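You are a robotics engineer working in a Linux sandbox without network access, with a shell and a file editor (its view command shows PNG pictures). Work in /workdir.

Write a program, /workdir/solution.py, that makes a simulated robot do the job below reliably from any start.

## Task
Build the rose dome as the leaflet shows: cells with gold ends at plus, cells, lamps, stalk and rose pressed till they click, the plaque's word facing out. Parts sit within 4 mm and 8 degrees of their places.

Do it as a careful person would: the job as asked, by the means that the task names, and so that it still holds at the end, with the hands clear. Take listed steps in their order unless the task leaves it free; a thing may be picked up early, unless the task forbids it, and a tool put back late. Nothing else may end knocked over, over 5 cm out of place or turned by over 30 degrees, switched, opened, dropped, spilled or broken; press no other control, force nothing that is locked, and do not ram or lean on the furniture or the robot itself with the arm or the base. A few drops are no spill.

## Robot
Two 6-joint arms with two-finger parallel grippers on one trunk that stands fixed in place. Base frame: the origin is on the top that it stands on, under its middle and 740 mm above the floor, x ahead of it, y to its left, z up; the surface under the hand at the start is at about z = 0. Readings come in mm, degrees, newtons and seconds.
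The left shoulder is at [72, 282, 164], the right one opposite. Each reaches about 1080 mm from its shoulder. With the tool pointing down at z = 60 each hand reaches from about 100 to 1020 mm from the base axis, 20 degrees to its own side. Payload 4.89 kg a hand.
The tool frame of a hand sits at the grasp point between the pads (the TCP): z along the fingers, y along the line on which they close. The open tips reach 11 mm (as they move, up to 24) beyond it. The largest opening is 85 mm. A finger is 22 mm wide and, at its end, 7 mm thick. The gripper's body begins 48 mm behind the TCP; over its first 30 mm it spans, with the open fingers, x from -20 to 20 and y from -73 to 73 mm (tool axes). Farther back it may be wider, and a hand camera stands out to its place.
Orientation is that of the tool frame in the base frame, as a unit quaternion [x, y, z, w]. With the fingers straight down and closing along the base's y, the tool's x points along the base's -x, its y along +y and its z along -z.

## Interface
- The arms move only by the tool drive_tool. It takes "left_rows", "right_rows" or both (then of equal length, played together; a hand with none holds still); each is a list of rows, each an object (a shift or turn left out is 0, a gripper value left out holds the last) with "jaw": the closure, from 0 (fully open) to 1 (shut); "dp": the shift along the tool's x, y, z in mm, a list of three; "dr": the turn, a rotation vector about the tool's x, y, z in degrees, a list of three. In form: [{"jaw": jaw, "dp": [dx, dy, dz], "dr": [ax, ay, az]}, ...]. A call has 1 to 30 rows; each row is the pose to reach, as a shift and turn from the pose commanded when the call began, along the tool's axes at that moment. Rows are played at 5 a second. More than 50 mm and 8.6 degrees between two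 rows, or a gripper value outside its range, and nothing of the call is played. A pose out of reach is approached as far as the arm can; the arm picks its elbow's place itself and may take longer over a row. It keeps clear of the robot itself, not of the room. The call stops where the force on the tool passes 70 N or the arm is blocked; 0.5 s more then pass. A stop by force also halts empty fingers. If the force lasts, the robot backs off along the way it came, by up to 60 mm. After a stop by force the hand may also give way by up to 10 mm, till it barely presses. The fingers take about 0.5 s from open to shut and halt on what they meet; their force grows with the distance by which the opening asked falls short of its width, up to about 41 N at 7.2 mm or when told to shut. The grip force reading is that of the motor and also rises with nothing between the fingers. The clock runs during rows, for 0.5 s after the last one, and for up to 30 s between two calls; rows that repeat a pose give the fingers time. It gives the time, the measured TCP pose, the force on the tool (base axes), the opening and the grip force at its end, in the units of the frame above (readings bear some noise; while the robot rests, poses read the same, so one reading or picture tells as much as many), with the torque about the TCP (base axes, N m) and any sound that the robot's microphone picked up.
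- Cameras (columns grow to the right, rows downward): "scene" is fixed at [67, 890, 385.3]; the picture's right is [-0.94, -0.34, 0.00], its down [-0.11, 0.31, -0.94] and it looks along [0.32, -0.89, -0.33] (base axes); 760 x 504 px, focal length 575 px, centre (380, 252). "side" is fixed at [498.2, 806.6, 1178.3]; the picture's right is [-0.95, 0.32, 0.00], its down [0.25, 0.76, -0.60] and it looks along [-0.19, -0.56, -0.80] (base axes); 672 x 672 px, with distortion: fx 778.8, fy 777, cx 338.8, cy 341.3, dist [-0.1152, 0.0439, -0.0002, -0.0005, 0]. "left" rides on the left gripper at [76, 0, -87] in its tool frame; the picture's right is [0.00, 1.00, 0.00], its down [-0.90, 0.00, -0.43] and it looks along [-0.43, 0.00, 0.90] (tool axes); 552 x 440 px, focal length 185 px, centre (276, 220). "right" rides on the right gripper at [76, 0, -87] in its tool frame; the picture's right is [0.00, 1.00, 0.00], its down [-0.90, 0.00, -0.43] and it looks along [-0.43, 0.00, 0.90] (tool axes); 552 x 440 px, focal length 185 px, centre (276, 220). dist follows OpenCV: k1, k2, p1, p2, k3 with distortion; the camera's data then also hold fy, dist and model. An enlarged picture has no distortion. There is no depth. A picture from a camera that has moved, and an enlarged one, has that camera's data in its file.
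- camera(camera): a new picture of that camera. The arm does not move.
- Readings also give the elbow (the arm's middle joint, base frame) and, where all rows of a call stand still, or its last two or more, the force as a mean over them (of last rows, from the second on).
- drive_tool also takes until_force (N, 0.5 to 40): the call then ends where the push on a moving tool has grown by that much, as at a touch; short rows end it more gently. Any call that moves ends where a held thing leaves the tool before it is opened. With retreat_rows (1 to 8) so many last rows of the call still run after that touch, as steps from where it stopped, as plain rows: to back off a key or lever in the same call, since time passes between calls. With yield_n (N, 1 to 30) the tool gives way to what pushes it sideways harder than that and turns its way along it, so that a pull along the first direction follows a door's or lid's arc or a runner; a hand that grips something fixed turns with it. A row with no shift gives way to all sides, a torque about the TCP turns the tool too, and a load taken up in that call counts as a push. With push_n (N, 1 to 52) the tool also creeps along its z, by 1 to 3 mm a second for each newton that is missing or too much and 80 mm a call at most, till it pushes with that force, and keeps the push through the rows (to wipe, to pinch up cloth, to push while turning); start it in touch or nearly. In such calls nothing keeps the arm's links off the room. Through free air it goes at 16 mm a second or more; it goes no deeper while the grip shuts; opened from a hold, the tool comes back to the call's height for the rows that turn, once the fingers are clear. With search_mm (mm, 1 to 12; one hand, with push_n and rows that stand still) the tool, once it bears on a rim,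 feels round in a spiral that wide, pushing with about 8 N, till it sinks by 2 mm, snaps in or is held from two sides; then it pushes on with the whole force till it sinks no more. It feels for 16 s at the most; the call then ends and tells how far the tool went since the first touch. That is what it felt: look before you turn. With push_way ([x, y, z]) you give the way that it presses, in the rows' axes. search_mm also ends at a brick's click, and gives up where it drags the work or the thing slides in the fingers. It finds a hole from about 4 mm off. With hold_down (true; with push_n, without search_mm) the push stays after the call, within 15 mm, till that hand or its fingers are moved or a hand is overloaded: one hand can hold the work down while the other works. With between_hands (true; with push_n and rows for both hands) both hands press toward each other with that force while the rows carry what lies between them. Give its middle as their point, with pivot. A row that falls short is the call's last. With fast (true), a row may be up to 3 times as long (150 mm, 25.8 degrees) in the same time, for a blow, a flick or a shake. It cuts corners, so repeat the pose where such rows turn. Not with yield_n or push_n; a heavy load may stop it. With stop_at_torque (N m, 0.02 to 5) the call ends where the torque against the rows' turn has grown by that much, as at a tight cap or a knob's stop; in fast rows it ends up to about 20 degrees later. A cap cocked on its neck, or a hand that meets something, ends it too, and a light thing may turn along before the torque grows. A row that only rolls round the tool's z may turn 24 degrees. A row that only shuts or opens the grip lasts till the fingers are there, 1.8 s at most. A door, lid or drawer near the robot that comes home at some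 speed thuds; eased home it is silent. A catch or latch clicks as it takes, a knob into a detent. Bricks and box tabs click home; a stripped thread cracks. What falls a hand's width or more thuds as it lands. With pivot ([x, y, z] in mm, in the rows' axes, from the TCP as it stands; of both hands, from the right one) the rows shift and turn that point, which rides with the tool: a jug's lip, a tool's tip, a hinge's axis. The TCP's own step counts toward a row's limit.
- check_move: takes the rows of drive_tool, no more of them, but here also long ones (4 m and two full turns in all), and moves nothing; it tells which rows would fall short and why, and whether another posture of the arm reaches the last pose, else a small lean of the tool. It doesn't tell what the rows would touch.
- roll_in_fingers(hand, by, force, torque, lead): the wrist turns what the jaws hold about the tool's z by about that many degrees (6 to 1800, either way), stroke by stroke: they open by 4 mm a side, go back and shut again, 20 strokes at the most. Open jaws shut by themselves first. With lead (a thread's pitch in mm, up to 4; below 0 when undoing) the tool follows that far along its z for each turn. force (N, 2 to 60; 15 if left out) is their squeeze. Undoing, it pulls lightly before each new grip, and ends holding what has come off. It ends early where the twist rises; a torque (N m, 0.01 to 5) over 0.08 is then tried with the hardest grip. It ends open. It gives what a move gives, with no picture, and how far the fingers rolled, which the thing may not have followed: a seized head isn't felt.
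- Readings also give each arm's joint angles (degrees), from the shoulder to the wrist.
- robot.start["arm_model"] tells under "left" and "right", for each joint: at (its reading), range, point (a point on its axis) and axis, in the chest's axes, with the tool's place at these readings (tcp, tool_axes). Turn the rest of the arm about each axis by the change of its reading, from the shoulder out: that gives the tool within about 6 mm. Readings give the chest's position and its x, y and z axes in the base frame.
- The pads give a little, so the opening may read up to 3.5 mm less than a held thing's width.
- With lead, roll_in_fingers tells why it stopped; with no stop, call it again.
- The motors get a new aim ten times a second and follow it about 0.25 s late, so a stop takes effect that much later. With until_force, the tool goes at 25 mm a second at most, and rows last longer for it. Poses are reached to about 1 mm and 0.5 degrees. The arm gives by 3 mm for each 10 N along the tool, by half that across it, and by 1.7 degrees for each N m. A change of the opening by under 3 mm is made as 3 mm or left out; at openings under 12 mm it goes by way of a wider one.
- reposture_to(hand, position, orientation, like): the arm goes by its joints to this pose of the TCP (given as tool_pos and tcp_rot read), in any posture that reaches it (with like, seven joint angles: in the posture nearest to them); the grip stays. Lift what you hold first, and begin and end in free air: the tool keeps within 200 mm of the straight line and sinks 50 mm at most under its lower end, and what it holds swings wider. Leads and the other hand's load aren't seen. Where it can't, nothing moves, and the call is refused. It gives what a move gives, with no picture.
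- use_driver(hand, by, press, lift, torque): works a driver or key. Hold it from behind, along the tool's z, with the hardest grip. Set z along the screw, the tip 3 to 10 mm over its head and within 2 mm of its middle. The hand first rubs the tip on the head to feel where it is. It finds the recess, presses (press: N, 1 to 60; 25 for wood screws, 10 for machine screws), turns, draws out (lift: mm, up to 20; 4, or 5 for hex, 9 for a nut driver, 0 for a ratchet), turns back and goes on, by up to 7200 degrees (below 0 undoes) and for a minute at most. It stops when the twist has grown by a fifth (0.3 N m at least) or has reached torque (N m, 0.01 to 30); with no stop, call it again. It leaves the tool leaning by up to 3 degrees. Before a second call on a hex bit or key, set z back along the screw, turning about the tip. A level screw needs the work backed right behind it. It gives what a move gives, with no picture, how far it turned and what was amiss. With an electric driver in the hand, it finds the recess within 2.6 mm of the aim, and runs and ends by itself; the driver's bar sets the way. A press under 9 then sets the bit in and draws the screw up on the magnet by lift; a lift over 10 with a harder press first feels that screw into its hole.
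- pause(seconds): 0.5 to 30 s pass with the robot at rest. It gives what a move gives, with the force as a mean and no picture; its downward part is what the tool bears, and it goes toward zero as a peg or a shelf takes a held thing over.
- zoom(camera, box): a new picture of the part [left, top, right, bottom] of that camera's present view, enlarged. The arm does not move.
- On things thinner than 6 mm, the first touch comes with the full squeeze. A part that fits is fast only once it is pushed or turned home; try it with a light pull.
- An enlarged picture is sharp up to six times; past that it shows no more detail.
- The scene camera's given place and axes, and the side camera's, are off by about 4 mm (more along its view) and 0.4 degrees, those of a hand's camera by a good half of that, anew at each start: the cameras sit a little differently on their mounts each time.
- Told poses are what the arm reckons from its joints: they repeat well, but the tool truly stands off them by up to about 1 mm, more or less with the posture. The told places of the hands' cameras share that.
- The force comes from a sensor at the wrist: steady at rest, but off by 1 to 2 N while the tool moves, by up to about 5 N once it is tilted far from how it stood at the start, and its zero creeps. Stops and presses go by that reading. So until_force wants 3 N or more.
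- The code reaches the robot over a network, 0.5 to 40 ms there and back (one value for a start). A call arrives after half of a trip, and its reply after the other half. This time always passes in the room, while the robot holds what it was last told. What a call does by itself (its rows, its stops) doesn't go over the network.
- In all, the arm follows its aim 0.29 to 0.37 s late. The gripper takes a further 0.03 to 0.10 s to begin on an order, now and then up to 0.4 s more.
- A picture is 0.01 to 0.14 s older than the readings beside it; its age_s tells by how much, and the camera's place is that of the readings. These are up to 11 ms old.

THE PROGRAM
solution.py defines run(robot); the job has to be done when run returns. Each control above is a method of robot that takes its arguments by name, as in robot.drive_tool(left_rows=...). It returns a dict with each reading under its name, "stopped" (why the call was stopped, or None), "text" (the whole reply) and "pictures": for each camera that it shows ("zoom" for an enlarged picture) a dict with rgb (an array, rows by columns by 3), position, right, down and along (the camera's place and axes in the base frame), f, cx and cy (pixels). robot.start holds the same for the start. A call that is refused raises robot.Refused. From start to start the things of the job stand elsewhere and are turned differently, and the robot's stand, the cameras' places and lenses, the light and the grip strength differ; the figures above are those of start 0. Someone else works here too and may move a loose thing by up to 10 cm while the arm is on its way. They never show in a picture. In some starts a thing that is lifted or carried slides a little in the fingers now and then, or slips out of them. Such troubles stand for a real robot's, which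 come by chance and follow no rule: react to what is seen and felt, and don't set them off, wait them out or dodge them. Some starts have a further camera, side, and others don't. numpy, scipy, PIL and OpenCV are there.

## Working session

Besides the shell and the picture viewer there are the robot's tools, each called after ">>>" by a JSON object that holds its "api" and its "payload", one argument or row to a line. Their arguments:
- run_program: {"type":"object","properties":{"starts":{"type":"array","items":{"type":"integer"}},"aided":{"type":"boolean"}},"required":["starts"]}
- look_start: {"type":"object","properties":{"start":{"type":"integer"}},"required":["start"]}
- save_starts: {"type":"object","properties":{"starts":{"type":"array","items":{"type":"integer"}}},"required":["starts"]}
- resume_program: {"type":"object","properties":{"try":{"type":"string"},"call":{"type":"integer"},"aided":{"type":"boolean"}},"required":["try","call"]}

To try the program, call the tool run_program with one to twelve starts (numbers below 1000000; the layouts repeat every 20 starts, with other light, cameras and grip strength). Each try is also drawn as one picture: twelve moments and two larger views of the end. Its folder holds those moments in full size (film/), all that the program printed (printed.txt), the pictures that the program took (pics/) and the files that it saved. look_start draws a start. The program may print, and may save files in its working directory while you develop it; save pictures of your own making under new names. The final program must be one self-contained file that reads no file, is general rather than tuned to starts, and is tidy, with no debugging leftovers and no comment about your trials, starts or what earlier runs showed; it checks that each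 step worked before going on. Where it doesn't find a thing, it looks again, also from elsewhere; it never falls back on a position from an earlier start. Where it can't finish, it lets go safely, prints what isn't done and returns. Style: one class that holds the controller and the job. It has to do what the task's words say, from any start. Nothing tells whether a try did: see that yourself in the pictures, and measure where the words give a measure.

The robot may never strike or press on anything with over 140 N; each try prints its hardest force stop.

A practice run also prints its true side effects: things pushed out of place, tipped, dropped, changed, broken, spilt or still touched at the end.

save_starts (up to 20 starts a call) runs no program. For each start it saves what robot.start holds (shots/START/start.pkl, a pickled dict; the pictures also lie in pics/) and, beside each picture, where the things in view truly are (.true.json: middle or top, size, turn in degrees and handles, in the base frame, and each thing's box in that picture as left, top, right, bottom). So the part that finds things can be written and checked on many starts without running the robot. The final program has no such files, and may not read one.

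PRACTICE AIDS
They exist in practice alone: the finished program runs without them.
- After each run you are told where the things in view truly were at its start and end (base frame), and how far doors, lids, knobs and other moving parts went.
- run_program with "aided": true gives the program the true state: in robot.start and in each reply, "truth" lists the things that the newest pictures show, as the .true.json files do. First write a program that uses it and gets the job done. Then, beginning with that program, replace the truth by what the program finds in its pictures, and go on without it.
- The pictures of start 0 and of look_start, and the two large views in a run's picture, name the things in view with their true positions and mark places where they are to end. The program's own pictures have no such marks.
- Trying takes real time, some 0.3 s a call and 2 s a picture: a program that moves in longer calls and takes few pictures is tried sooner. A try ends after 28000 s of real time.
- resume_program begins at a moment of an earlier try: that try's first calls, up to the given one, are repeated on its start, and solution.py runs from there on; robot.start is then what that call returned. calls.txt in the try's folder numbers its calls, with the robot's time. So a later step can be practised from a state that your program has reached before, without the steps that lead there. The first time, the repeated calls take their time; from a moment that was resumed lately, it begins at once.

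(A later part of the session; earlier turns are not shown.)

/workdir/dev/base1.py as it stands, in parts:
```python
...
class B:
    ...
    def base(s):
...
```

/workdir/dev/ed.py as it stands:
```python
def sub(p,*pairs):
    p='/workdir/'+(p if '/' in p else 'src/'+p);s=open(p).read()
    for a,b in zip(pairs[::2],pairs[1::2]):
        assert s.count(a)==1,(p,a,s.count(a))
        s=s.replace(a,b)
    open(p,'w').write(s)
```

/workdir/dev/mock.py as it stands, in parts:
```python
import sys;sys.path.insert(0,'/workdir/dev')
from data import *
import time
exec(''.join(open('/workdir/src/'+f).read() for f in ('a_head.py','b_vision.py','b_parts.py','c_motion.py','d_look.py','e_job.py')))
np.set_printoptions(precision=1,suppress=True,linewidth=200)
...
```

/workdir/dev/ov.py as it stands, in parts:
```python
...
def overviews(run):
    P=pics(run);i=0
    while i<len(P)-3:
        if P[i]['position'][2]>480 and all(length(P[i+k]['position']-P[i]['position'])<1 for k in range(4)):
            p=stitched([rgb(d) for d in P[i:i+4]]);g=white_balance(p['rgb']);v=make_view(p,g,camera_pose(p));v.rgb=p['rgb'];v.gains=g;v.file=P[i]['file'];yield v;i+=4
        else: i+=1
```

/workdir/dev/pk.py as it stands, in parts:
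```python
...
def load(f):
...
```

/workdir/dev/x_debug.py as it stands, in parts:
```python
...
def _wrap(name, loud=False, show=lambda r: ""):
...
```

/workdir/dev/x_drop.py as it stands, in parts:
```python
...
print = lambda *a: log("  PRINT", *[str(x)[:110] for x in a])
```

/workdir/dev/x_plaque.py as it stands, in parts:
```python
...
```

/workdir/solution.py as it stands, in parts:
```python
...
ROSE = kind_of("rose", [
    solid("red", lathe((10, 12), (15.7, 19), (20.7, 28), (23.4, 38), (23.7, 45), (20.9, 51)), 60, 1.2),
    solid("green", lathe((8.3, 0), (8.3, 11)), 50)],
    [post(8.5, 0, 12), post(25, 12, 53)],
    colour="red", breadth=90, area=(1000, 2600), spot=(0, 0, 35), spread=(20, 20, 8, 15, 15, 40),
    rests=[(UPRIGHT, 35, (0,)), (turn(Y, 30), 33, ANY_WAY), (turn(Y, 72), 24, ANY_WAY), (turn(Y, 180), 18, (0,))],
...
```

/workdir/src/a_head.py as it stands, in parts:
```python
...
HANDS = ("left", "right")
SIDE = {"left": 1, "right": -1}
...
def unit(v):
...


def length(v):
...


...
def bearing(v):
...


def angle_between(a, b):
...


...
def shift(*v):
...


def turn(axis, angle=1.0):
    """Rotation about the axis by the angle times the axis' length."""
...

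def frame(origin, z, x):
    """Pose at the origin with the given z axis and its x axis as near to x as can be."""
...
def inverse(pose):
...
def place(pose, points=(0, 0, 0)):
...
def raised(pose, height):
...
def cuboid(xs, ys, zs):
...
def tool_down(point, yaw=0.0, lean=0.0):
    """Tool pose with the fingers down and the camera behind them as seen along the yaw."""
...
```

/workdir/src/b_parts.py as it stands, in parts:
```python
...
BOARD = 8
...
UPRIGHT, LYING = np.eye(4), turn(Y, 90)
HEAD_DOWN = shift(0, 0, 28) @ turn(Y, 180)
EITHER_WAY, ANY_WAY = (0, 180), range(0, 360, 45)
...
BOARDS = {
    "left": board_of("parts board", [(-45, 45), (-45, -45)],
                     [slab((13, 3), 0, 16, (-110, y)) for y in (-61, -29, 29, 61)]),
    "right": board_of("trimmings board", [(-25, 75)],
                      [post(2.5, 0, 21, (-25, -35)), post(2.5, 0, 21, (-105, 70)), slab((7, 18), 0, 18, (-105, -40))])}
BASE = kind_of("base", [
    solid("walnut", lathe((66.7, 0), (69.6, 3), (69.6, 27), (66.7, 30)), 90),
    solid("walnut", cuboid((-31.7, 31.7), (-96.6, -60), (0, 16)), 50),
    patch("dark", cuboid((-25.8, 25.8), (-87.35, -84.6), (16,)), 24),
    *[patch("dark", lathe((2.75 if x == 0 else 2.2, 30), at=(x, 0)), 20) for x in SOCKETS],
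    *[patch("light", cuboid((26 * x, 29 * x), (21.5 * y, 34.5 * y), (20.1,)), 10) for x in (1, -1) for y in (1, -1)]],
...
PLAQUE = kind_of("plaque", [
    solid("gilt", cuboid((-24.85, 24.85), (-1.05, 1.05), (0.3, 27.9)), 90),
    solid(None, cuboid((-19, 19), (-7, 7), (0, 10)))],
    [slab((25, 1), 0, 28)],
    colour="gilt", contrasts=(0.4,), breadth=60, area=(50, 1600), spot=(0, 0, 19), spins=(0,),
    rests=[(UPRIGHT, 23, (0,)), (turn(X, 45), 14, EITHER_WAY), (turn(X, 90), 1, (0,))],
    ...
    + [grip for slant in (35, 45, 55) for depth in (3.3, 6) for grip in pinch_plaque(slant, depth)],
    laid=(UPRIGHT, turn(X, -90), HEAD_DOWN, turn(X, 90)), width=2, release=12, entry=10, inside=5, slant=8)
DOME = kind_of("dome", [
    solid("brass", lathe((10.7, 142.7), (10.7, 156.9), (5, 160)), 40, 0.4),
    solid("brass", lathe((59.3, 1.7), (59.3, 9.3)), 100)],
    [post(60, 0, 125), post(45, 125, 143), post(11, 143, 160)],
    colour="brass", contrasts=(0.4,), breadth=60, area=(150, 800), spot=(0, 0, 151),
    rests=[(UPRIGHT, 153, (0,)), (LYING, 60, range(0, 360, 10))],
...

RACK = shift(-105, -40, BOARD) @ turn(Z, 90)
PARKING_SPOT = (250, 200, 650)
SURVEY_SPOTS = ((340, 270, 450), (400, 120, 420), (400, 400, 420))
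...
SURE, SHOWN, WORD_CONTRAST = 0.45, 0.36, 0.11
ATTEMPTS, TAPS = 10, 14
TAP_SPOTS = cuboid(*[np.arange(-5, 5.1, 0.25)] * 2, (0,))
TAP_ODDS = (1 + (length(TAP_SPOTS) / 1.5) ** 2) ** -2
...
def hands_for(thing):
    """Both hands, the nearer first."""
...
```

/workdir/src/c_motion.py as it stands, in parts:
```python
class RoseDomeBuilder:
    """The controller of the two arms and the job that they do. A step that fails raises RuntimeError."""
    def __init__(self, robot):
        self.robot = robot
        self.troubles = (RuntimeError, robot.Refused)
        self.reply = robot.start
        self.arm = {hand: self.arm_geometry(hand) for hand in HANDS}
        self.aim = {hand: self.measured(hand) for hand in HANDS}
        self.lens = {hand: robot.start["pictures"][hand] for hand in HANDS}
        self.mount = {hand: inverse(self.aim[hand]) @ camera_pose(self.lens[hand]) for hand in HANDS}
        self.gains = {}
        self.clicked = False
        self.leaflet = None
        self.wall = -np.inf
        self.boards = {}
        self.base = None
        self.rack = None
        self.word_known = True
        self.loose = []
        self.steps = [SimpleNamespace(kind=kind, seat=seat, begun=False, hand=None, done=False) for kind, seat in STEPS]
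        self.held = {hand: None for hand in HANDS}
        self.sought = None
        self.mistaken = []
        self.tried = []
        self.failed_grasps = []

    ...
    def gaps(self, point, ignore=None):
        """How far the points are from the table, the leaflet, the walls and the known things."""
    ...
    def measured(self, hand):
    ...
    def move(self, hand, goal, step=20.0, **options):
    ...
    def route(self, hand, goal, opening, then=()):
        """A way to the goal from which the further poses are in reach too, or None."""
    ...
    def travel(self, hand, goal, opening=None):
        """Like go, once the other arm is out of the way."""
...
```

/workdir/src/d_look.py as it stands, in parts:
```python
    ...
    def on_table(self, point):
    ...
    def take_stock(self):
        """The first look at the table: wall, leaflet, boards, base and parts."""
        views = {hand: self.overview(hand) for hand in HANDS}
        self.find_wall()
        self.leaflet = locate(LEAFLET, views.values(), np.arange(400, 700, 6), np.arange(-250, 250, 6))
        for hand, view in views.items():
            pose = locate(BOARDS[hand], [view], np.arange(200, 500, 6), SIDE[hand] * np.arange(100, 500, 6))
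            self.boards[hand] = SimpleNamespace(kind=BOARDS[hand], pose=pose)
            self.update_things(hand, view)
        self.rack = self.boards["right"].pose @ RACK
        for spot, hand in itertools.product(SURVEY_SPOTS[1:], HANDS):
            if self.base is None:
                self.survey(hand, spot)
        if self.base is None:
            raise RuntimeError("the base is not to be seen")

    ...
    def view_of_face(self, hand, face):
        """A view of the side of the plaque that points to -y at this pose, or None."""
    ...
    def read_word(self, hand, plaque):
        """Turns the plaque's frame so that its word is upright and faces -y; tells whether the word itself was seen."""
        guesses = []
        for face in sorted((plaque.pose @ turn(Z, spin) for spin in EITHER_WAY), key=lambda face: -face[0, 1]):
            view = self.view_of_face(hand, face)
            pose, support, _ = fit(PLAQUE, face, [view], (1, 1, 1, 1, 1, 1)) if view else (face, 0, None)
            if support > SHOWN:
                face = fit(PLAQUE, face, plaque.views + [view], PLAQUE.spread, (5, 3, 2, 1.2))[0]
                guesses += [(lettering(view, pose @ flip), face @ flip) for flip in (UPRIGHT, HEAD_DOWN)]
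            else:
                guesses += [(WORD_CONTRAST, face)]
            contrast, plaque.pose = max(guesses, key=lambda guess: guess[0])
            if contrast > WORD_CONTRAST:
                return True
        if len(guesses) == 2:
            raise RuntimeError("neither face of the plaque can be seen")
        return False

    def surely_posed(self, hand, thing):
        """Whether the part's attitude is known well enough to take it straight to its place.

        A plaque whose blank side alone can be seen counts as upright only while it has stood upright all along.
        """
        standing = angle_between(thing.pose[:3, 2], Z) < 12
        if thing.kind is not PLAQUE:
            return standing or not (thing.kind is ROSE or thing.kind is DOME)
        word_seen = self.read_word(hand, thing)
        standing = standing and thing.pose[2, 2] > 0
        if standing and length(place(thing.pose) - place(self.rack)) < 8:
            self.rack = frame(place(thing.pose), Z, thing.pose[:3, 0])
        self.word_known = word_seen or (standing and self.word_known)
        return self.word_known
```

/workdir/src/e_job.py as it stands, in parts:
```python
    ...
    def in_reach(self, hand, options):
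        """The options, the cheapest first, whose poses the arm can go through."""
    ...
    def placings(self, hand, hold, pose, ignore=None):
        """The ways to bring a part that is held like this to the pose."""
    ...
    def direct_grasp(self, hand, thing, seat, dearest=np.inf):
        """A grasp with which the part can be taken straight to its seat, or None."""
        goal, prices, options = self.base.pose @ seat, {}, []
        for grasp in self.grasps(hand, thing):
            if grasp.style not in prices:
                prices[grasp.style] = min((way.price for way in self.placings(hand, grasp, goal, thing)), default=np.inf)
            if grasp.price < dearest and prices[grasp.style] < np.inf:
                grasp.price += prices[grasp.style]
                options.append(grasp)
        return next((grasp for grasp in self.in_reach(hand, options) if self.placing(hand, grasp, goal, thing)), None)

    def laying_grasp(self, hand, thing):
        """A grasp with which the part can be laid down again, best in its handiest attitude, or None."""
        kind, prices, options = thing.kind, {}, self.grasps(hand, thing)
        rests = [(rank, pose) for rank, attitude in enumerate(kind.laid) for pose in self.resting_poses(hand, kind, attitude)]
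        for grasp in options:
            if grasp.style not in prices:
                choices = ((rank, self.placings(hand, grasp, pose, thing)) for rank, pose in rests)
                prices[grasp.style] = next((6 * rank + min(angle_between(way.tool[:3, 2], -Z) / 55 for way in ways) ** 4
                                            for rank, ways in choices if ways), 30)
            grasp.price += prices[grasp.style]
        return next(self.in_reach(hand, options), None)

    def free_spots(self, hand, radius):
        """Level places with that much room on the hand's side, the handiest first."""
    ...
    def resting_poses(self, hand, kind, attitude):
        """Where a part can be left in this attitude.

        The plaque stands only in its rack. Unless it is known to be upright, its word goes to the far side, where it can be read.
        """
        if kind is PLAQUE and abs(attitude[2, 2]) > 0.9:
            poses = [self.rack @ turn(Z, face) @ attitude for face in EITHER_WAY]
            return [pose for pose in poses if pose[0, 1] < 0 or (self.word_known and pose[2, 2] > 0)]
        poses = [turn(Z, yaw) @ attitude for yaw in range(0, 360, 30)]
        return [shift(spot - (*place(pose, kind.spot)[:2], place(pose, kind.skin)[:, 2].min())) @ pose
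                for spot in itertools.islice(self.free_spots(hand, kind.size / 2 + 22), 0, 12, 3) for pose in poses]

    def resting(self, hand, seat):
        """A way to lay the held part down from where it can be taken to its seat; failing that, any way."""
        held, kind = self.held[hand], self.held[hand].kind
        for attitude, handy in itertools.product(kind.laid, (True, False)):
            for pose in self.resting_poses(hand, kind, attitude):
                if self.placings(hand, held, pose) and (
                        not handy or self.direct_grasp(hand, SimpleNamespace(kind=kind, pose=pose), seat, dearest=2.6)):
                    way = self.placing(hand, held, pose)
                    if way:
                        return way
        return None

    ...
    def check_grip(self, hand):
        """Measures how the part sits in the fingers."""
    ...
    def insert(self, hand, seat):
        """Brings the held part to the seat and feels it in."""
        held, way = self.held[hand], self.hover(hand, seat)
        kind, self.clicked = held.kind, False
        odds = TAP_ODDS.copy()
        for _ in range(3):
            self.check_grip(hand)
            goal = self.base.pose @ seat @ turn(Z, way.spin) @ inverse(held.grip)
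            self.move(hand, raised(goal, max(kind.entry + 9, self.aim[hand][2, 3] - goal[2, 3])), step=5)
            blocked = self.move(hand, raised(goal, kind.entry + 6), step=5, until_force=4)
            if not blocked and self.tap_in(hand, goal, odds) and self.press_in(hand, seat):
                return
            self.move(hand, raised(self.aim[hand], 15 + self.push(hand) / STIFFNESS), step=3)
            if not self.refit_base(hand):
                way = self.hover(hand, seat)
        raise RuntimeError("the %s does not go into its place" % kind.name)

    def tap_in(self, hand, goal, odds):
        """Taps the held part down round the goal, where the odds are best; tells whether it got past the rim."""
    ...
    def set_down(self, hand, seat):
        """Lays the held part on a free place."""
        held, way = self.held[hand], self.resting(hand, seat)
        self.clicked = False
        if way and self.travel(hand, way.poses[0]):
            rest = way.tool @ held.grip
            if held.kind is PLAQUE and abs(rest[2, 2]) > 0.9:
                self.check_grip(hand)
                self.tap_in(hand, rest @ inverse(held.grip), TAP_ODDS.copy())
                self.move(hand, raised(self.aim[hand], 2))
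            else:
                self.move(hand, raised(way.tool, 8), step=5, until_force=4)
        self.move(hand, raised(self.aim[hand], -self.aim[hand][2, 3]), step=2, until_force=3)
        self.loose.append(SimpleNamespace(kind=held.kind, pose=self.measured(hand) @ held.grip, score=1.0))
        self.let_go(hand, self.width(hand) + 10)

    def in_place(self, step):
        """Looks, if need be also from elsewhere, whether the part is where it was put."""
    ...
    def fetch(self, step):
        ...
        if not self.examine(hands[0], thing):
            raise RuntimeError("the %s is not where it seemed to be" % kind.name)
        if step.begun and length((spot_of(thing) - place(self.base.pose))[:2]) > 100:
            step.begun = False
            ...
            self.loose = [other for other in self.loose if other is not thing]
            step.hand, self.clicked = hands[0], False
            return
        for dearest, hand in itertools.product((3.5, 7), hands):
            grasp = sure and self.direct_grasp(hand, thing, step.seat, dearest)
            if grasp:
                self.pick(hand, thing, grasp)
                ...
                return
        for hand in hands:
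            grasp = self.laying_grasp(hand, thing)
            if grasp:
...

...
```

```bash
cd /workdir; cat > /tmp/e.py <<'E'
import sys; sys.path.insert(0,'/workdir/dev')
from ed import sub
sub('e_job.py', '''        """Where a part can be left in this attitude.

        The plaque stands only in its rack. Unless it is known to be upright, its word goes to the far side, where it can be read.
        """
        if kind is PLAQUE and abs(attitude[2, 2]) > 0.9:
            poses = [self.rack @ turn(Z, face) @ attitude for face in EITHER_WAY]
            return [pose for pose in poses if pose[0, 1] < 0 or (self.word_known and pose[2, 2] > 0)]''',
'''        """Where a part can be left in this attitude. The plaque stands only in its rack, best with its word to the far side."""
        if kind is PLAQUE and abs(attitude[2, 2]) > 0.9:
            return sorted((self.rack @ turn(Z, face) @ attitude for face in EITHER_WAY), key=lambda pose: pose[0, 1])''',
'''                self.check_grip(hand)
                self.tap_in(hand, rest''','''                self.word_known &= rest[2, 2] > 0
                self.check_grip(hand)
                self.tap_in(hand, rest''')
sub('d_look.py','''        if standing and length(place(thing.pose) - place(self.rack)) < 8:
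            self.rack = frame(place(thing.pose), Z, thing.pose[:3, 0])''','''        if standing and length(place(thing.pose) - place(self.rack)) < 8:
            self.rack = frame(place(thing.pose), Z, thing.pose[:3, 0])''')
E
python3 /tmp/e.py
cat > /tmp/chain.py <<'E'
import pickle,glob,time,json,sys
exec(''.join(open('/workdir/src/'+f).read() for f in 'a_head.py b_vision.py b_parts.py c_motion.py d_look.py e_job.py'.split()))
np.set_printoptions(precision=1,suppress=True,linewidth=200)
st=pickle.load(open(sorted(glob.glob('/workdir/shots/*/start.pkl'))[0],'rb'))
def truth(n):
    D={}
    for f in glob.glob('/workdir/shots/%d/pics/*true.json'%n):
        T=json.load(open(f)); T=T if isinstance(T,list) else T.get('things',T)
        for t in T: D[t['name']]=t
    return D
def mk(n):
    D=truth(n)
    b=RoseDomeBuilder(SimpleNamespace(start=st,Refused=Exception,check_move=lambda **k:dict(text="every row is in reach")))
    b.park=lambda h:True; b.wall=-770
    b.aim={h:tool_down((340,270*SIDE[h],450)) for h in HANDS}
    P=lambda name,dz=0,yaw=0: shift(*D[name]['centre'][:2],dz)@turn(Z,D[name]['yaw']+yaw)
    b.leaflet=P('rose dome leaflet',0,90)@shift(-96,0,0)
    b.base=SimpleNamespace(kind=BASE,pose=P('dome base')@shift(0,13.5,0))
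    b.boards={'right':SimpleNamespace(kind=BOARDS['right'],pose=P('rose dome trimmings board',0,90))}
    if 'rose dome parts board' in D: b.boards['left']=SimpleNamespace(kind=BOARDS['left'],pose=P('rose dome parts board',0,90))
    b.rack=b.boards['right'].pose@RACK
    b.dome=SimpleNamespace(kind=DOME,pose=P('clear dome',8))
    for s in b.steps[:8]: s.hand='left'
    b.travel=lambda hand,pose,opening=None: b.route(hand,pose,opening or 85) is not None
    b.look=lambda *a,**k: True
    return b
def chain(b,true,verbose=False):
    seat=b.steps[8].seat; b.word_known=True; out=[]
    for n in range(ATTEMPTS-2):
        b.held={h:None for h in HANDS}
        t=SimpleNamespace(kind=PLAQUE,pose=true); b.loose=[b.dome,t]; hands=hands_for(t)
        seen=b.view_of_face(hands[0],true) is not None
        if not seen:
            if abs(true[2,2])>0.9: t.pose=true if true[2,2]>0 else true@HEAD_DOWN
            elif rng.random()<0.5: t.pose=true@HEAD_DOWN
        off=inverse(t.pose)@true
        b.word_known=seen or (t.pose[2,2]>0.9 and b.word_known)
        tag=('S' if seen else 'u')+('U' if true[2,2]>.9 else 'H' if true[2,2]<-.9 else 'w' if true[2,1]<0 else 'b')
        out.append(tag)
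        for dearest,h in itertools.product((3.5,7),hands):
            if b.word_known and b.direct_grasp(h,t,seat,dearest): return ('OK' if off[2,2]>0 else 'WRONG'),out
        for h in hands:
            g=b.laying_grasp(h,t)
            if g: break
        else: return 'NOGRASP',out
        b.loose=[b.dome]; b.held[h]=SimpleNamespace(kind=PLAQUE,grip=g.grip,width=g.width); b.aim[h]=g.poses[-1]
        way=b.resting(h,seat); b.aim[h]=tool_down((340,270*SIDE[h],450))
        if not way: return 'NOREST',out
        rest=way.tool@g.grip
        if abs(rest[2,2])>0.9: b.word_known&=rest[2,2]>0
        true=rest@off; out[-1]+=h[0]
    return 'LOOP',out
def falls_of(b,count):
    while count:
        s=rng.uniform(0,1.1); p=place(b.rack)*(1-s)+place(b.base.pose,(0,-86,0))*s+rng.normal(0,45,3)
        for z in (0,8):
            pose=shift(p[0],p[1],z+1.05)@turn(Z,rng.uniform(0,360))@turn(X,rng.choice((90,-90)))@shift(0,0,-14)
            b.loose=[b.dome]
            pts=place(pose,cuboid(np.linspace(-25,25,7),(0,),np.linspace(0,28,5)))
            if np.all(abs(b.gaps(pts)-1.05)<0.3) and b.on_table(place(pose)): count-=1; yield pose; break
if __name__=='__main__':
  for n in map(int,sys.argv[2:]):
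    rng=np.random.default_rng(n)
    try: b=mk(n)
    except KeyError as e: print(n,'no',e); continue
    for pose in list(falls_of(b,int(sys.argv[1]))):
        t0=time.time(); r=chain(b,pose)
        print(n,'rack%.0f'%b.rack[0,3],place(pose,(0,0,14)).round(),'yaw%.0f'%bearing(pose[:3,2]),r[0],' '.join(r[1]),'%.0fs'%(time.time()-t0),flush=True)
E
export OMP_NUM_THREADS=1 OPENBLAS_NUM_THREADS=1; (timeout 560 python3 /tmp/chain.py 6 5 14 19 0 9 > /tmp/c1.txt 2>&1 & timeout 560 python3 /tmp/chain.py 6 6 4 10 12 17 > /tmp/c2.txt 2>&1; wait); cat /tmp/c1.txt /tmp/c2.txt
```

```text
5 rack205 [ 258. -295.    9.] yaw-128 LOOP ubr ubr ubr ubr ubr ubr ubr ubr 23s
5 rack205 [ 223. -309.    9.] yaw-162 LOOP ubr ubr ubr ubr ubr ubr ubr ubr 23s
5 rack205 [ 266. -331.    9.] yaw-85 LOOP ubr ubr ubr ubr ubr ubr ubr ubr 24s
5 rack205 [441. -74.   1.] yaw72 OK Swr Sw 3s
5 rack205 [464.   6.   1.] yaw153 OK ubl SU 1s
5 rack205 [ 384. -141.    1.] yaw-51 LOOP ubr ubr ubr ubr ubr ubr ubr ubr 24s
14 rack182 [ 176. -215.    9.] yaw62 OK Sw 1s
14 rack182 [282.  81.   1.] yaw-8 OK ubl SHr Swr Sw 7s
14 rack182 [ 265. -274.    9.] yaw-99 LOOP ubr SHr SHr SHr SHr SHr SHr SHr 11s
14 rack182 [231. -57.   1.] yaw114 OK Swr SU 2s
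14 rack182 [ 205. -250.    9.] yaw-35 LOOP ubr SHr SHr SHr SHr SHr SHr SHr 11s
14 rack182 [ 249. -283.    9.] yaw-62 OK ubr SU 1s
19 no 'rose dome trimmings board'
0 rack255 [189. -89.   1.] yaw18 LOOP ubr ubr ubr ubr ubr ubr ubr ubr 39s
0 rack255 [ 315. -292.    9.] yaw48 LOOP ubl SHr SHr SHr SHr SHr SHr SHr 11s
0 rack255 [ 301. -144.    9.] yaw172 OK Sw 1s
0 rack255 [ 310. -230.    9.] yaw111 OK Sw 1s
0 rack255 [ 268. -196.    9.] yaw-124 OK Sw 1s
0 rack255 [ 253. -210.    9.] yaw90 LOOP ubr ubr ubr ubr ubr ubr ubr ubr 41s
9 rack259 [272. 197.   1.] yaw82 LOOP ubr ubr ubr ubr ubr ubr ubr ubr 48s
9 rack259 [ 298. -136.    9.] yaw-9 LOOP ubr ubr ubr ubr ubr ubr ubr ubr 46s
9 rack259 [ 318. -171.    9.] yaw-168 OK ubl SU 2s
9 rack259 [410.  51.   1.] yaw-11 OK Sw 0s
9 rack259 [ 303. -236.    9.] yaw-147 OK Sw 0s
9 rack259 [209. -11.   1.] yaw-90 OK Sw 1s
6 rack213 [ 345. -314.    9.] yaw155 OK ubl SU 1s
6 rack213 [ 238. -305.    9.] yaw13 OK Sw 0s
6 rack213 [ 275. -295.    9.] yaw-23 NOGRASP ub 1s
6 rack213 [ 287. -170.    1.] yaw-107 OK Sw 0s
6 rack213 [ 204. -311.    9.] yaw43 OK Sw 1s
6 rack213 [ 230. -287.    9.] yaw111 OK Sw 0s
4 rack221 [174. 164.   1.] yaw129 LOOP ubr ubr ubr ubr ubr ubr ubr ubr 41s
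4 rack221 [194. -36.   1.] yaw-125 OK ubl SU 2s
4 rack221 [215. -61.   1.] yaw-137 OK Sw 0s
4 rack221 [118. -76.   1.] yaw36 LOOP ubr ubr ubr ubr ubr ubr ubr ubr 42s
4 rack221 [ 156. -115.    1.] yaw159 OK Sw 1s
4 rack221 [ 205. -226.    9.] yaw-16 OK Swl Sw 8s
10 rack230 [148. -16.   1.] yaw-40 LOOP ubr ubr ubr ubr ubr ubr ubr ubr 43s
10 rack230 [171. -80.   1.] yaw-112 OK Sw 0s
10 rack230 [ 260. -105.    1.] yaw-6 LOOP ubr ubr ubr ubr ubr ubr ubr ubr 44s
10 rack230 [105. -41.   1.] yaw-21 LOOP ubr ubr ubr ubr ubr ubr ubr ubr 44s
10 rack230 [ 254. -219.    9.] yaw-103 OK Sw 1s
10 rack230 [ 170. -121.    1.] yaw-37 OK Sw 1s
12 rack252 [ 262. -248.    9.] yaw3 LOOP ubl SHr SHr SHr SHr SHr SHr SHr 13s
12 rack252 [361. -90.   1.] yaw126 NOGRASP ub 1s
12 rack252 [ 363. -114.    1.] yaw119 NOGRASP Sw 1s
12 rack252 [304. -97.   1.] yaw-175 LOOP ubr ubr ubr ubr ubr ubr ubr ubr 37s
12 rack252 [434.  14.   1.] yaw115 OK Swl SU 3s
12 rack252 [ 283. -248.    9.] yaw-104 OK Sw 1s
17 rack255 [371. -43.   1.] yaw-13 LOOP ubr ubr ubr ubr ubr ubr ubr ubr 38s
17 rack255 [ 270. -182.    9.] yaw127 LOOP ubr ubr ubr ubr ubr ubr ubr ubr 37s
17 rack255 [458.  53.   1.] yaw129 OK ubl SU 1s
17 rack255 [ 281. -157.    9.] yaw-18 OK Swr Sw 5s
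17 rack255 [ 302. -223.    9.] yaw-124 LOOP ubr ubr ubr ubr ubr ubr ubr ubr 39s
17 rack255 [423. -15.   1.] yaw23 OK Sw 1s
```

```bash
cd /workdir; cp -r src src_bak6; cat > /tmp/e.py <<'E'
import sys; sys.path.insert(0,'/workdir/dev')
from ed import sub
sub('e_job.py', '''        """Where a part can be left in this attitude. The plaque stands only in its rack, best with its word to the far side."""
        if kind is PLAQUE and abs(attitude[2, 2]) > 0.9:
            return sorted((self.rack @ turn(Z, face) @ attitude for face in EITHER_WAY), key=lambda pose: pose[0, 1])
''','''        """Where a part can be left in this attitude."""
''',
'''        self.clicked = False
        if way and self.travel(hand, way.poses[0]):
            rest = way.tool @ held.grip
            if held.kind is PLAQUE and abs(rest[2, 2]) > 0.9:
                self.word_known &= rest[2, 2] > 0
                self.check_grip(hand)
                self.tap_in(hand, rest @ inverse(held.grip), TAP_ODDS.copy())
                self.move(hand, raised(self.aim[hand], 2))
            else:
                self.move(hand, raised(way.tool, 8), step=5, until_force=4)
''','''        if way and self.travel(hand, way.poses[0]):
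            self.move(hand, raised(way.tool, 8), step=5, until_force=4)
''',
'''    def laying_grasp(self, hand, thing):''','''    def laying_grasp(self, hand, thing, dearest):''',
'''            grasp.price += prices[grasp.style]
        return next(self.in_reach(hand, options), None)''','''            grasp.price += prices[grasp.style]
        return next(self.in_reach(hand, [grasp for grasp in options if grasp.price < dearest]), None)''',
'''        for hand in hands:
            grasp = self.laying_grasp(hand, thing)''','''        for dearest, hand in itertools.product((9, np.inf), hands):
            grasp = self.laying_grasp(hand, thing, dearest)''')
sub('d_look.py','''        if standing and length(place(thing.pose) - place(self.rack)) < 8:
            self.rack = frame(place(thing.pose), Z, thing.pose[:3, 0])
''','',
'''        self.rack = self.boards["right"].pose @ RACK
''','')
sub('c_motion.py','''        self.rack = None
''','')
sub('b_parts.py','''RACK = shift(-105, -40, BOARD) @ turn(Z, 90)
''','', 'laid=(UPRIGHT, turn(X, -90), HEAD_DOWN, turn(X, 90))','laid=(UPRIGHT, turn(X, -90), turn(X, 90))')
E
python3 /tmp/e.py
python3 - <<'E'
s=open('/tmp/chain.py').read()
s=s.replace("@RACK","@shift(-105,-40,8)@turn(Z,90)").replace("""        for h in hands:
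            g=b.laying_grasp(h,t)""","""        for d,h in itertools.product((9,np.inf),hands):
            g=b.laying_grasp(h,t,d)""").replace("        if abs(rest[2,2])>0.9: b.word_known&=rest[2,2]>0\n","").replace("range(ATTEMPTS-2)","range(6)")
open('/tmp/chain.py','w').write(s)
E
export OMP_NUM_THREADS=1 OPENBLAS_NUM_THREADS=1; (timeout 560 python3 /tmp/chain.py 6 5 14 0 9 2 3 7 8 > /tmp/c1.txt 2>&1 & timeout 560 python3 /tmp/chain.py 6 6 4 10 12 17 11 13 15 16 18 > /tmp/c2.txt 2>&1; wait); cat /tmp/c1.txt /tmp/c2.txt | grep -v " OK "; cat /tmp/c1.txt /tmp/c2.txt | grep " OK " | sed 's/.* OK //; s/ [0-9]*s$//' | sort | uniq -c | sort -rn
```

```text
5 rack205 [ 223. -309.    9.] yaw-162 LOOP ubr SHr ubr ubr SHr ubr 20s
14 rack182 [ 265. -274.    9.] yaw-99 LOOP ubr SHr ubr ubr ubr SHr 27s
14 rack182 [ 205. -250.    9.] yaw-35 LOOP ubr SHr ubr ubr SHr ubr 23s
0 rack255 [189. -89.   1.] yaw18 LOOP ubr ubr ubr ubr SHr ubr 38s
7 rack249 [334. -93.   1.] yaw-170 NOGRASP Sw 4s
7 rack249 [ 323. -240.    9.] yaw-21 NOGRASP ub 3s
7 rack249 [ 307. -123.    1.] yaw-114 NOGRASP ub 3s
8 rack250 [328. -67.   1.] yaw3 LOOP ubr ubr ubr ubr ubr ubr 46s
8 rack250 [205. -51.   1.] yaw-10 LOOP ubr SHr ubr ubr ubr SHr 37s
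8 rack250 [ 308. -303.    9.] yaw91 LOOP ubr SHr ubr SHr ubr ubr 31s
8 rack250 [ 276. -172.    9.] yaw-9 LOOP Swr Swr Swr Swr Swr Swr 48s
6 rack213 [ 275. -295.    9.] yaw-23 NOGRASP ub 2s
10 rack230 [148. -16.   1.] yaw-40 LOOP ubr ubr SHr ubr SHr ubr 31s
10 rack230 [ 260. -105.    1.] yaw-6 LOOP ubr SHr ubr SHr ubr ubr 39s
10 rack230 [105. -41.   1.] yaw-21 LOOP ubr SHr ubr ubr SHr ubr 30s
12 rack252 [361. -90.   1.] yaw126 NOGRASP ub 3s
12 rack252 [ 363. -114.    1.] yaw119 NOGRASP Sw 3s
16 rack255 [503. -69.   1.] yaw-23 NOGRASP ub 2s
16 rack255 [ 417. -193.    1.] yaw-95 NOGRASP ub 2s
18 rack244 [231. -69.   1.] yaw117 LOOP ubr SHr ubr ubr ubr ubr 34s
     32 Sw
     11 ubr SU
      9 ubl SU
      6 ubl ubl SU
      5 ubl SHl Sw
      5 Swr SU
      4 ubr ubr SU
      3 ubl ubl SHl Sw
      3 Swl SU
      2 ubr ubl SU
      2 Swr Sw
      1 ubr ubr SHr Sw
      1 ubr ubl SHl Swl SU
      1 ubl ubl SHl Swl SU
      1 Swr Swr SU
      1 Swl Swl SU
      1 Swl Sw
```

```bash
cd /workdir; cat > /tmp/e.py <<'E'
import sys; sys.path.insert(0,'/workdir/dev')
from ed import sub
sub('e_job.py', '''        """A way to lay the held part down from where it can be taken to its seat; failing that, any way."""
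        held, kind = self.held[hand], self.held[hand].kind
        for attitude, handy in itertools.product(kind.laid, (True, False)):
            for pose in self.resting_poses(hand, kind, attitude):
                if self.placings(hand, held, pose) and (
                        not handy or self.direct_grasp(hand, SimpleNamespace(kind=kind, pose=pose), seat, dearest=2.6)):
''','''        """A way to lay the held part down, best so that it can next be taken to its seat or else to its handiest attitude."""
        held, kind = self.held[hand], self.held[hand].kind
        wishes = (lambda thing: self.direct_grasp(hand, thing, seat, 2.6), lambda thing: self.laying_grasp(hand, thing, 9), bool)
        for attitude, wish in itertools.product(kind.laid, wishes):
            for pose in self.resting_poses(hand, kind, attitude):
                if self.placings(hand, held, pose) and wish(SimpleNamespace(kind=kind, pose=pose)):
''',
'''        self.loose.append(SimpleNamespace(kind=held.kind, pose=self.measured(hand) @ held.grip, score=1.0))
''','''        self.loose.append(SimpleNamespace(kind=held.kind, pose=self.measured(hand) @ held.grip, score=1.0))
        if held.kind is PLAQUE:
            self.word_up = self.loose[-1].pose[:3, 2]
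''','itertools.product((9, np.inf), hands)','itertools.product((9, 15, np.inf), hands)')
sub('d_look.py','''                guesses += [(WORD_CONTRAST, face)]''','''                guesses += [(WORD_CONTRAST, face if face[:3, 2] @ self.word_up > 0 else face @ HEAD_DOWN)]''',
'''        word_seen = self.read_word(hand, thing)
        standing = standing and thing.pose[2, 2] > 0
''','''        word_seen = self.read_word(hand, thing)
        standing = angle_between(thing.pose[:3, 2], Z) < 12
''')
sub('c_motion.py','''        self.word_known = True
''','''        self.word_up, self.word_known = Z, True
''')
sub('b_parts.py','ATTEMPTS, TAPS = 10, 14','ATTEMPTS, TAPS = 12, 14')
E
python3 /tmp/e.py
python3 - <<'E'
s=open('/tmp/chain.py').read()
s=s.replace("(9,np.inf)","(9,15,np.inf)").replace("range(6)","range(8)").replace("""            if abs(true[2,2])>0.9: t.pose=true if true[2,2]>0 else true@HEAD_DOWN
            elif rng.random()<0.5: t.pose=true@HEAD_DOWN""","""            if true[:3,2]@up<0: t.pose=true@HEAD_DOWN""").replace("out=[]\n","out=[]; up=unit(rng.normal(0,1,3))\n").replace("true=rest@off;","true=rest@off; up=rest[:3,2];")
open('/tmp/chain.py','w').write(s)
E
export OMP_NUM_THREADS=1 OPENBLAS_NUM_THREADS=1; (timeout 570 python3 /tmp/chain.py 6 5 14 0 8 9 2 3 7 > /tmp/c1.txt 2>&1 & timeout 570 python3 /tmp/chain.py 6 6 4 10 18 12 17 11 13 15 16 > /tmp/c2.txt 2>&1; wait); cat /tmp/c1.txt /tmp/c2.txt | grep -v " OK "; cat /tmp/c1.txt /tmp/c2.txt | grep " OK " | sed 's/.* OK //; s/ [0-9]*s$//' | sort | uniq -c | sort -rn; cat /tmp/c?.txt | awk '{print $NF}' | sort -n | tail -3
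```

```text
14 rack182 [ 265. -274.    9.] yaw-99 LOOP ubr SHr ubr ubr ubr ubr ubr ubr 178s
14 rack182 [ 249. -283.    9.] yaw-62 LOOP ubr SHr ubr ubr ubr ubr ubr ubr 184s
6 rack213 [ 275. -295.    9.] yaw-23 NOGRASP ub 3s
12 rack252 [361. -90.   1.] yaw126 NOGRASP ub 5s
12 rack252 [ 363. -114.    1.] yaw119 NOGRASP Sw 5s
16 rack255 [503. -69.   1.] yaw-23 NOGRASP ub 4s
16 rack255 [ 417. -193.    1.] yaw-95 NOGRASP ub 4s
     22 Sw
      8 ubr SU
      7 ubr SHr ubr SU
      7 ubl SHl Sw
      6 ubl SU
      5 ubr ubr SU
      3 ubl ubl SHl Sw
      3 Swr Swr SU
      3 Swr SU
      3 Swl SU
      2 ubr ubr SHr ubr SU
      2 ubl ubl SU
      2 ubl ubl SHl Swl SU
      1 Swl Swl SU
      1 Swl Sw
36s
178s
184s
```

```bash
cd /workdir; cat > /tmp/t9.py <<'E'
exec(open('/tmp/chain.py').read().split("if __name__")[0].replace("        true=rest@off;","        print('  price %.1f style %d'%(g.price,g.style),'rest',place(rest,(0,0,14)).round(),rest[:3,2].round(1),rest[:3,1].round(1),'tool',way.tool[:3,2].round(2),flush=True)\n        true=rest@off;").replace("range(8)","range(4)"))
rng=np.random.default_rng(14);b=mk(14)
P=list(falls_of(b,6))
print([s for s in itertools.islice(b.free_spots('right',47),0,12,3)])
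print(chain(b,P[2]));print(chain(b,P[2]))
E
OMP_NUM_THREADS=1 timeout 500 python3 /tmp/t9.py
```

```text
[array([ 380., -260.,    8.]), array([ 340., -220.,    8.]), array([ 340., -460.,    0.]), array([ 300., -460.,    0.])]
  price 5.2 style 34 rest [ 380. -260.   22.] [ 0. -0.  1.] [-0.5  0.9 -0. ] tool [ 0.3 -0.6 -0.7]
  price 15.5 style 39 rest [ 382. -256.    9.] [-0.5 -0.9  0. ] [0. 0. 1.] tool [-0.3 -0.6 -0.7]
  price 16.1 style 54 rest [ 380. -255.    9.] [-0. -1. -0.] [-0.  0.  1.] tool [ 0.  -0.6 -0.8]
  price 16.2 style 54 rest [ 380. -255.    9.] [-0. -1. -0.] [-0.  0.  1.] tool [ 0.  -0.6 -0.8]
('LOOP', ['ubr', 'SHr', 'ubr', 'ubr'])
  price 5.5 style 51 rest [380. 260.  22.] [-0.  0.  1.] [0. 1. 0.] tool [-0.  -0.8 -0.6]
('OK', ['ubl', 'SU'])
```

```bash
cd /workdir; cat > /tmp/e.py <<'E'
import sys; sys.path.insert(0,'/workdir/dev')
from ed import sub
sub('e_job.py','kind.size / 2 + 22), 0, 12, 3)','kind.size / 2 + 22), 0, 16, 4)')
sub('d_look.py','''        standing = angle_between(thing.pose[:3, 2], Z) < 12
        if thing.kind is not PLAQUE:
            return standing or not (thing.kind is ROSE or thing.kind is DOME)
        word_seen = self.read_word(hand, thing)
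        standing = angle_between(thing.pose[:3, 2], Z) < 12
        self.word_known = word_seen or (standing and self.word_known)
        return self.word_known''','''        word_seen = thing.kind is PLAQUE and self.read_word(hand, thing)
        standing = angle_between(thing.pose[:3, 2], Z) < 12
        if thing.kind is not PLAQUE:
            return standing or not (thing.kind is ROSE or thing.kind is DOME)
        self.word_known = word_seen or (standing and self.word_known)
        return self.word_known''')
sub('e_job.py','''            step.hand, self.clicked = hands[0], False
            return
''','''            step.hand, self.clicked = hands[0], False
            return
        if kind is PLAQUE and angle_between(thing.pose[:3, 2], Z) < 12:
            thing.pose = frame(place(thing.pose), Z, thing.pose[:3, 0])  # gripped at a slant, it would jam in a slot
''')
E
python3 /tmp/e.py; sed -i 's/^PLAN = .*/PLAN = lambda i, name: "carry"/; s/^ATTEMPTS = .*/ATTEMPTS = 12/' dev/x_plaque.py
python3 - <<'E'
s=open('/workdir/dev/x_plaque.py').read()
s+='''
_ts = RoseDomeBuilder.take_stock
def _t(self):
    _ts(self)
RoseDomeBuilder.take_stock = _t
_wrap("laying_grasp", show=lambda g: g and "price %.1f tilt %.0f" % (g.price, angle_between(g.tool[:3, 2], -Z)))
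'''
open('/workdir/dev/x_plaque.py','w').write(s)
E
./mk.sh x_debug.py x_drop.py x_plaque.py; cd /tmp/w_start1 && python3 -c "exec(open('/workdir/solution.py').read())"
```

```text
1754 solution.py
```

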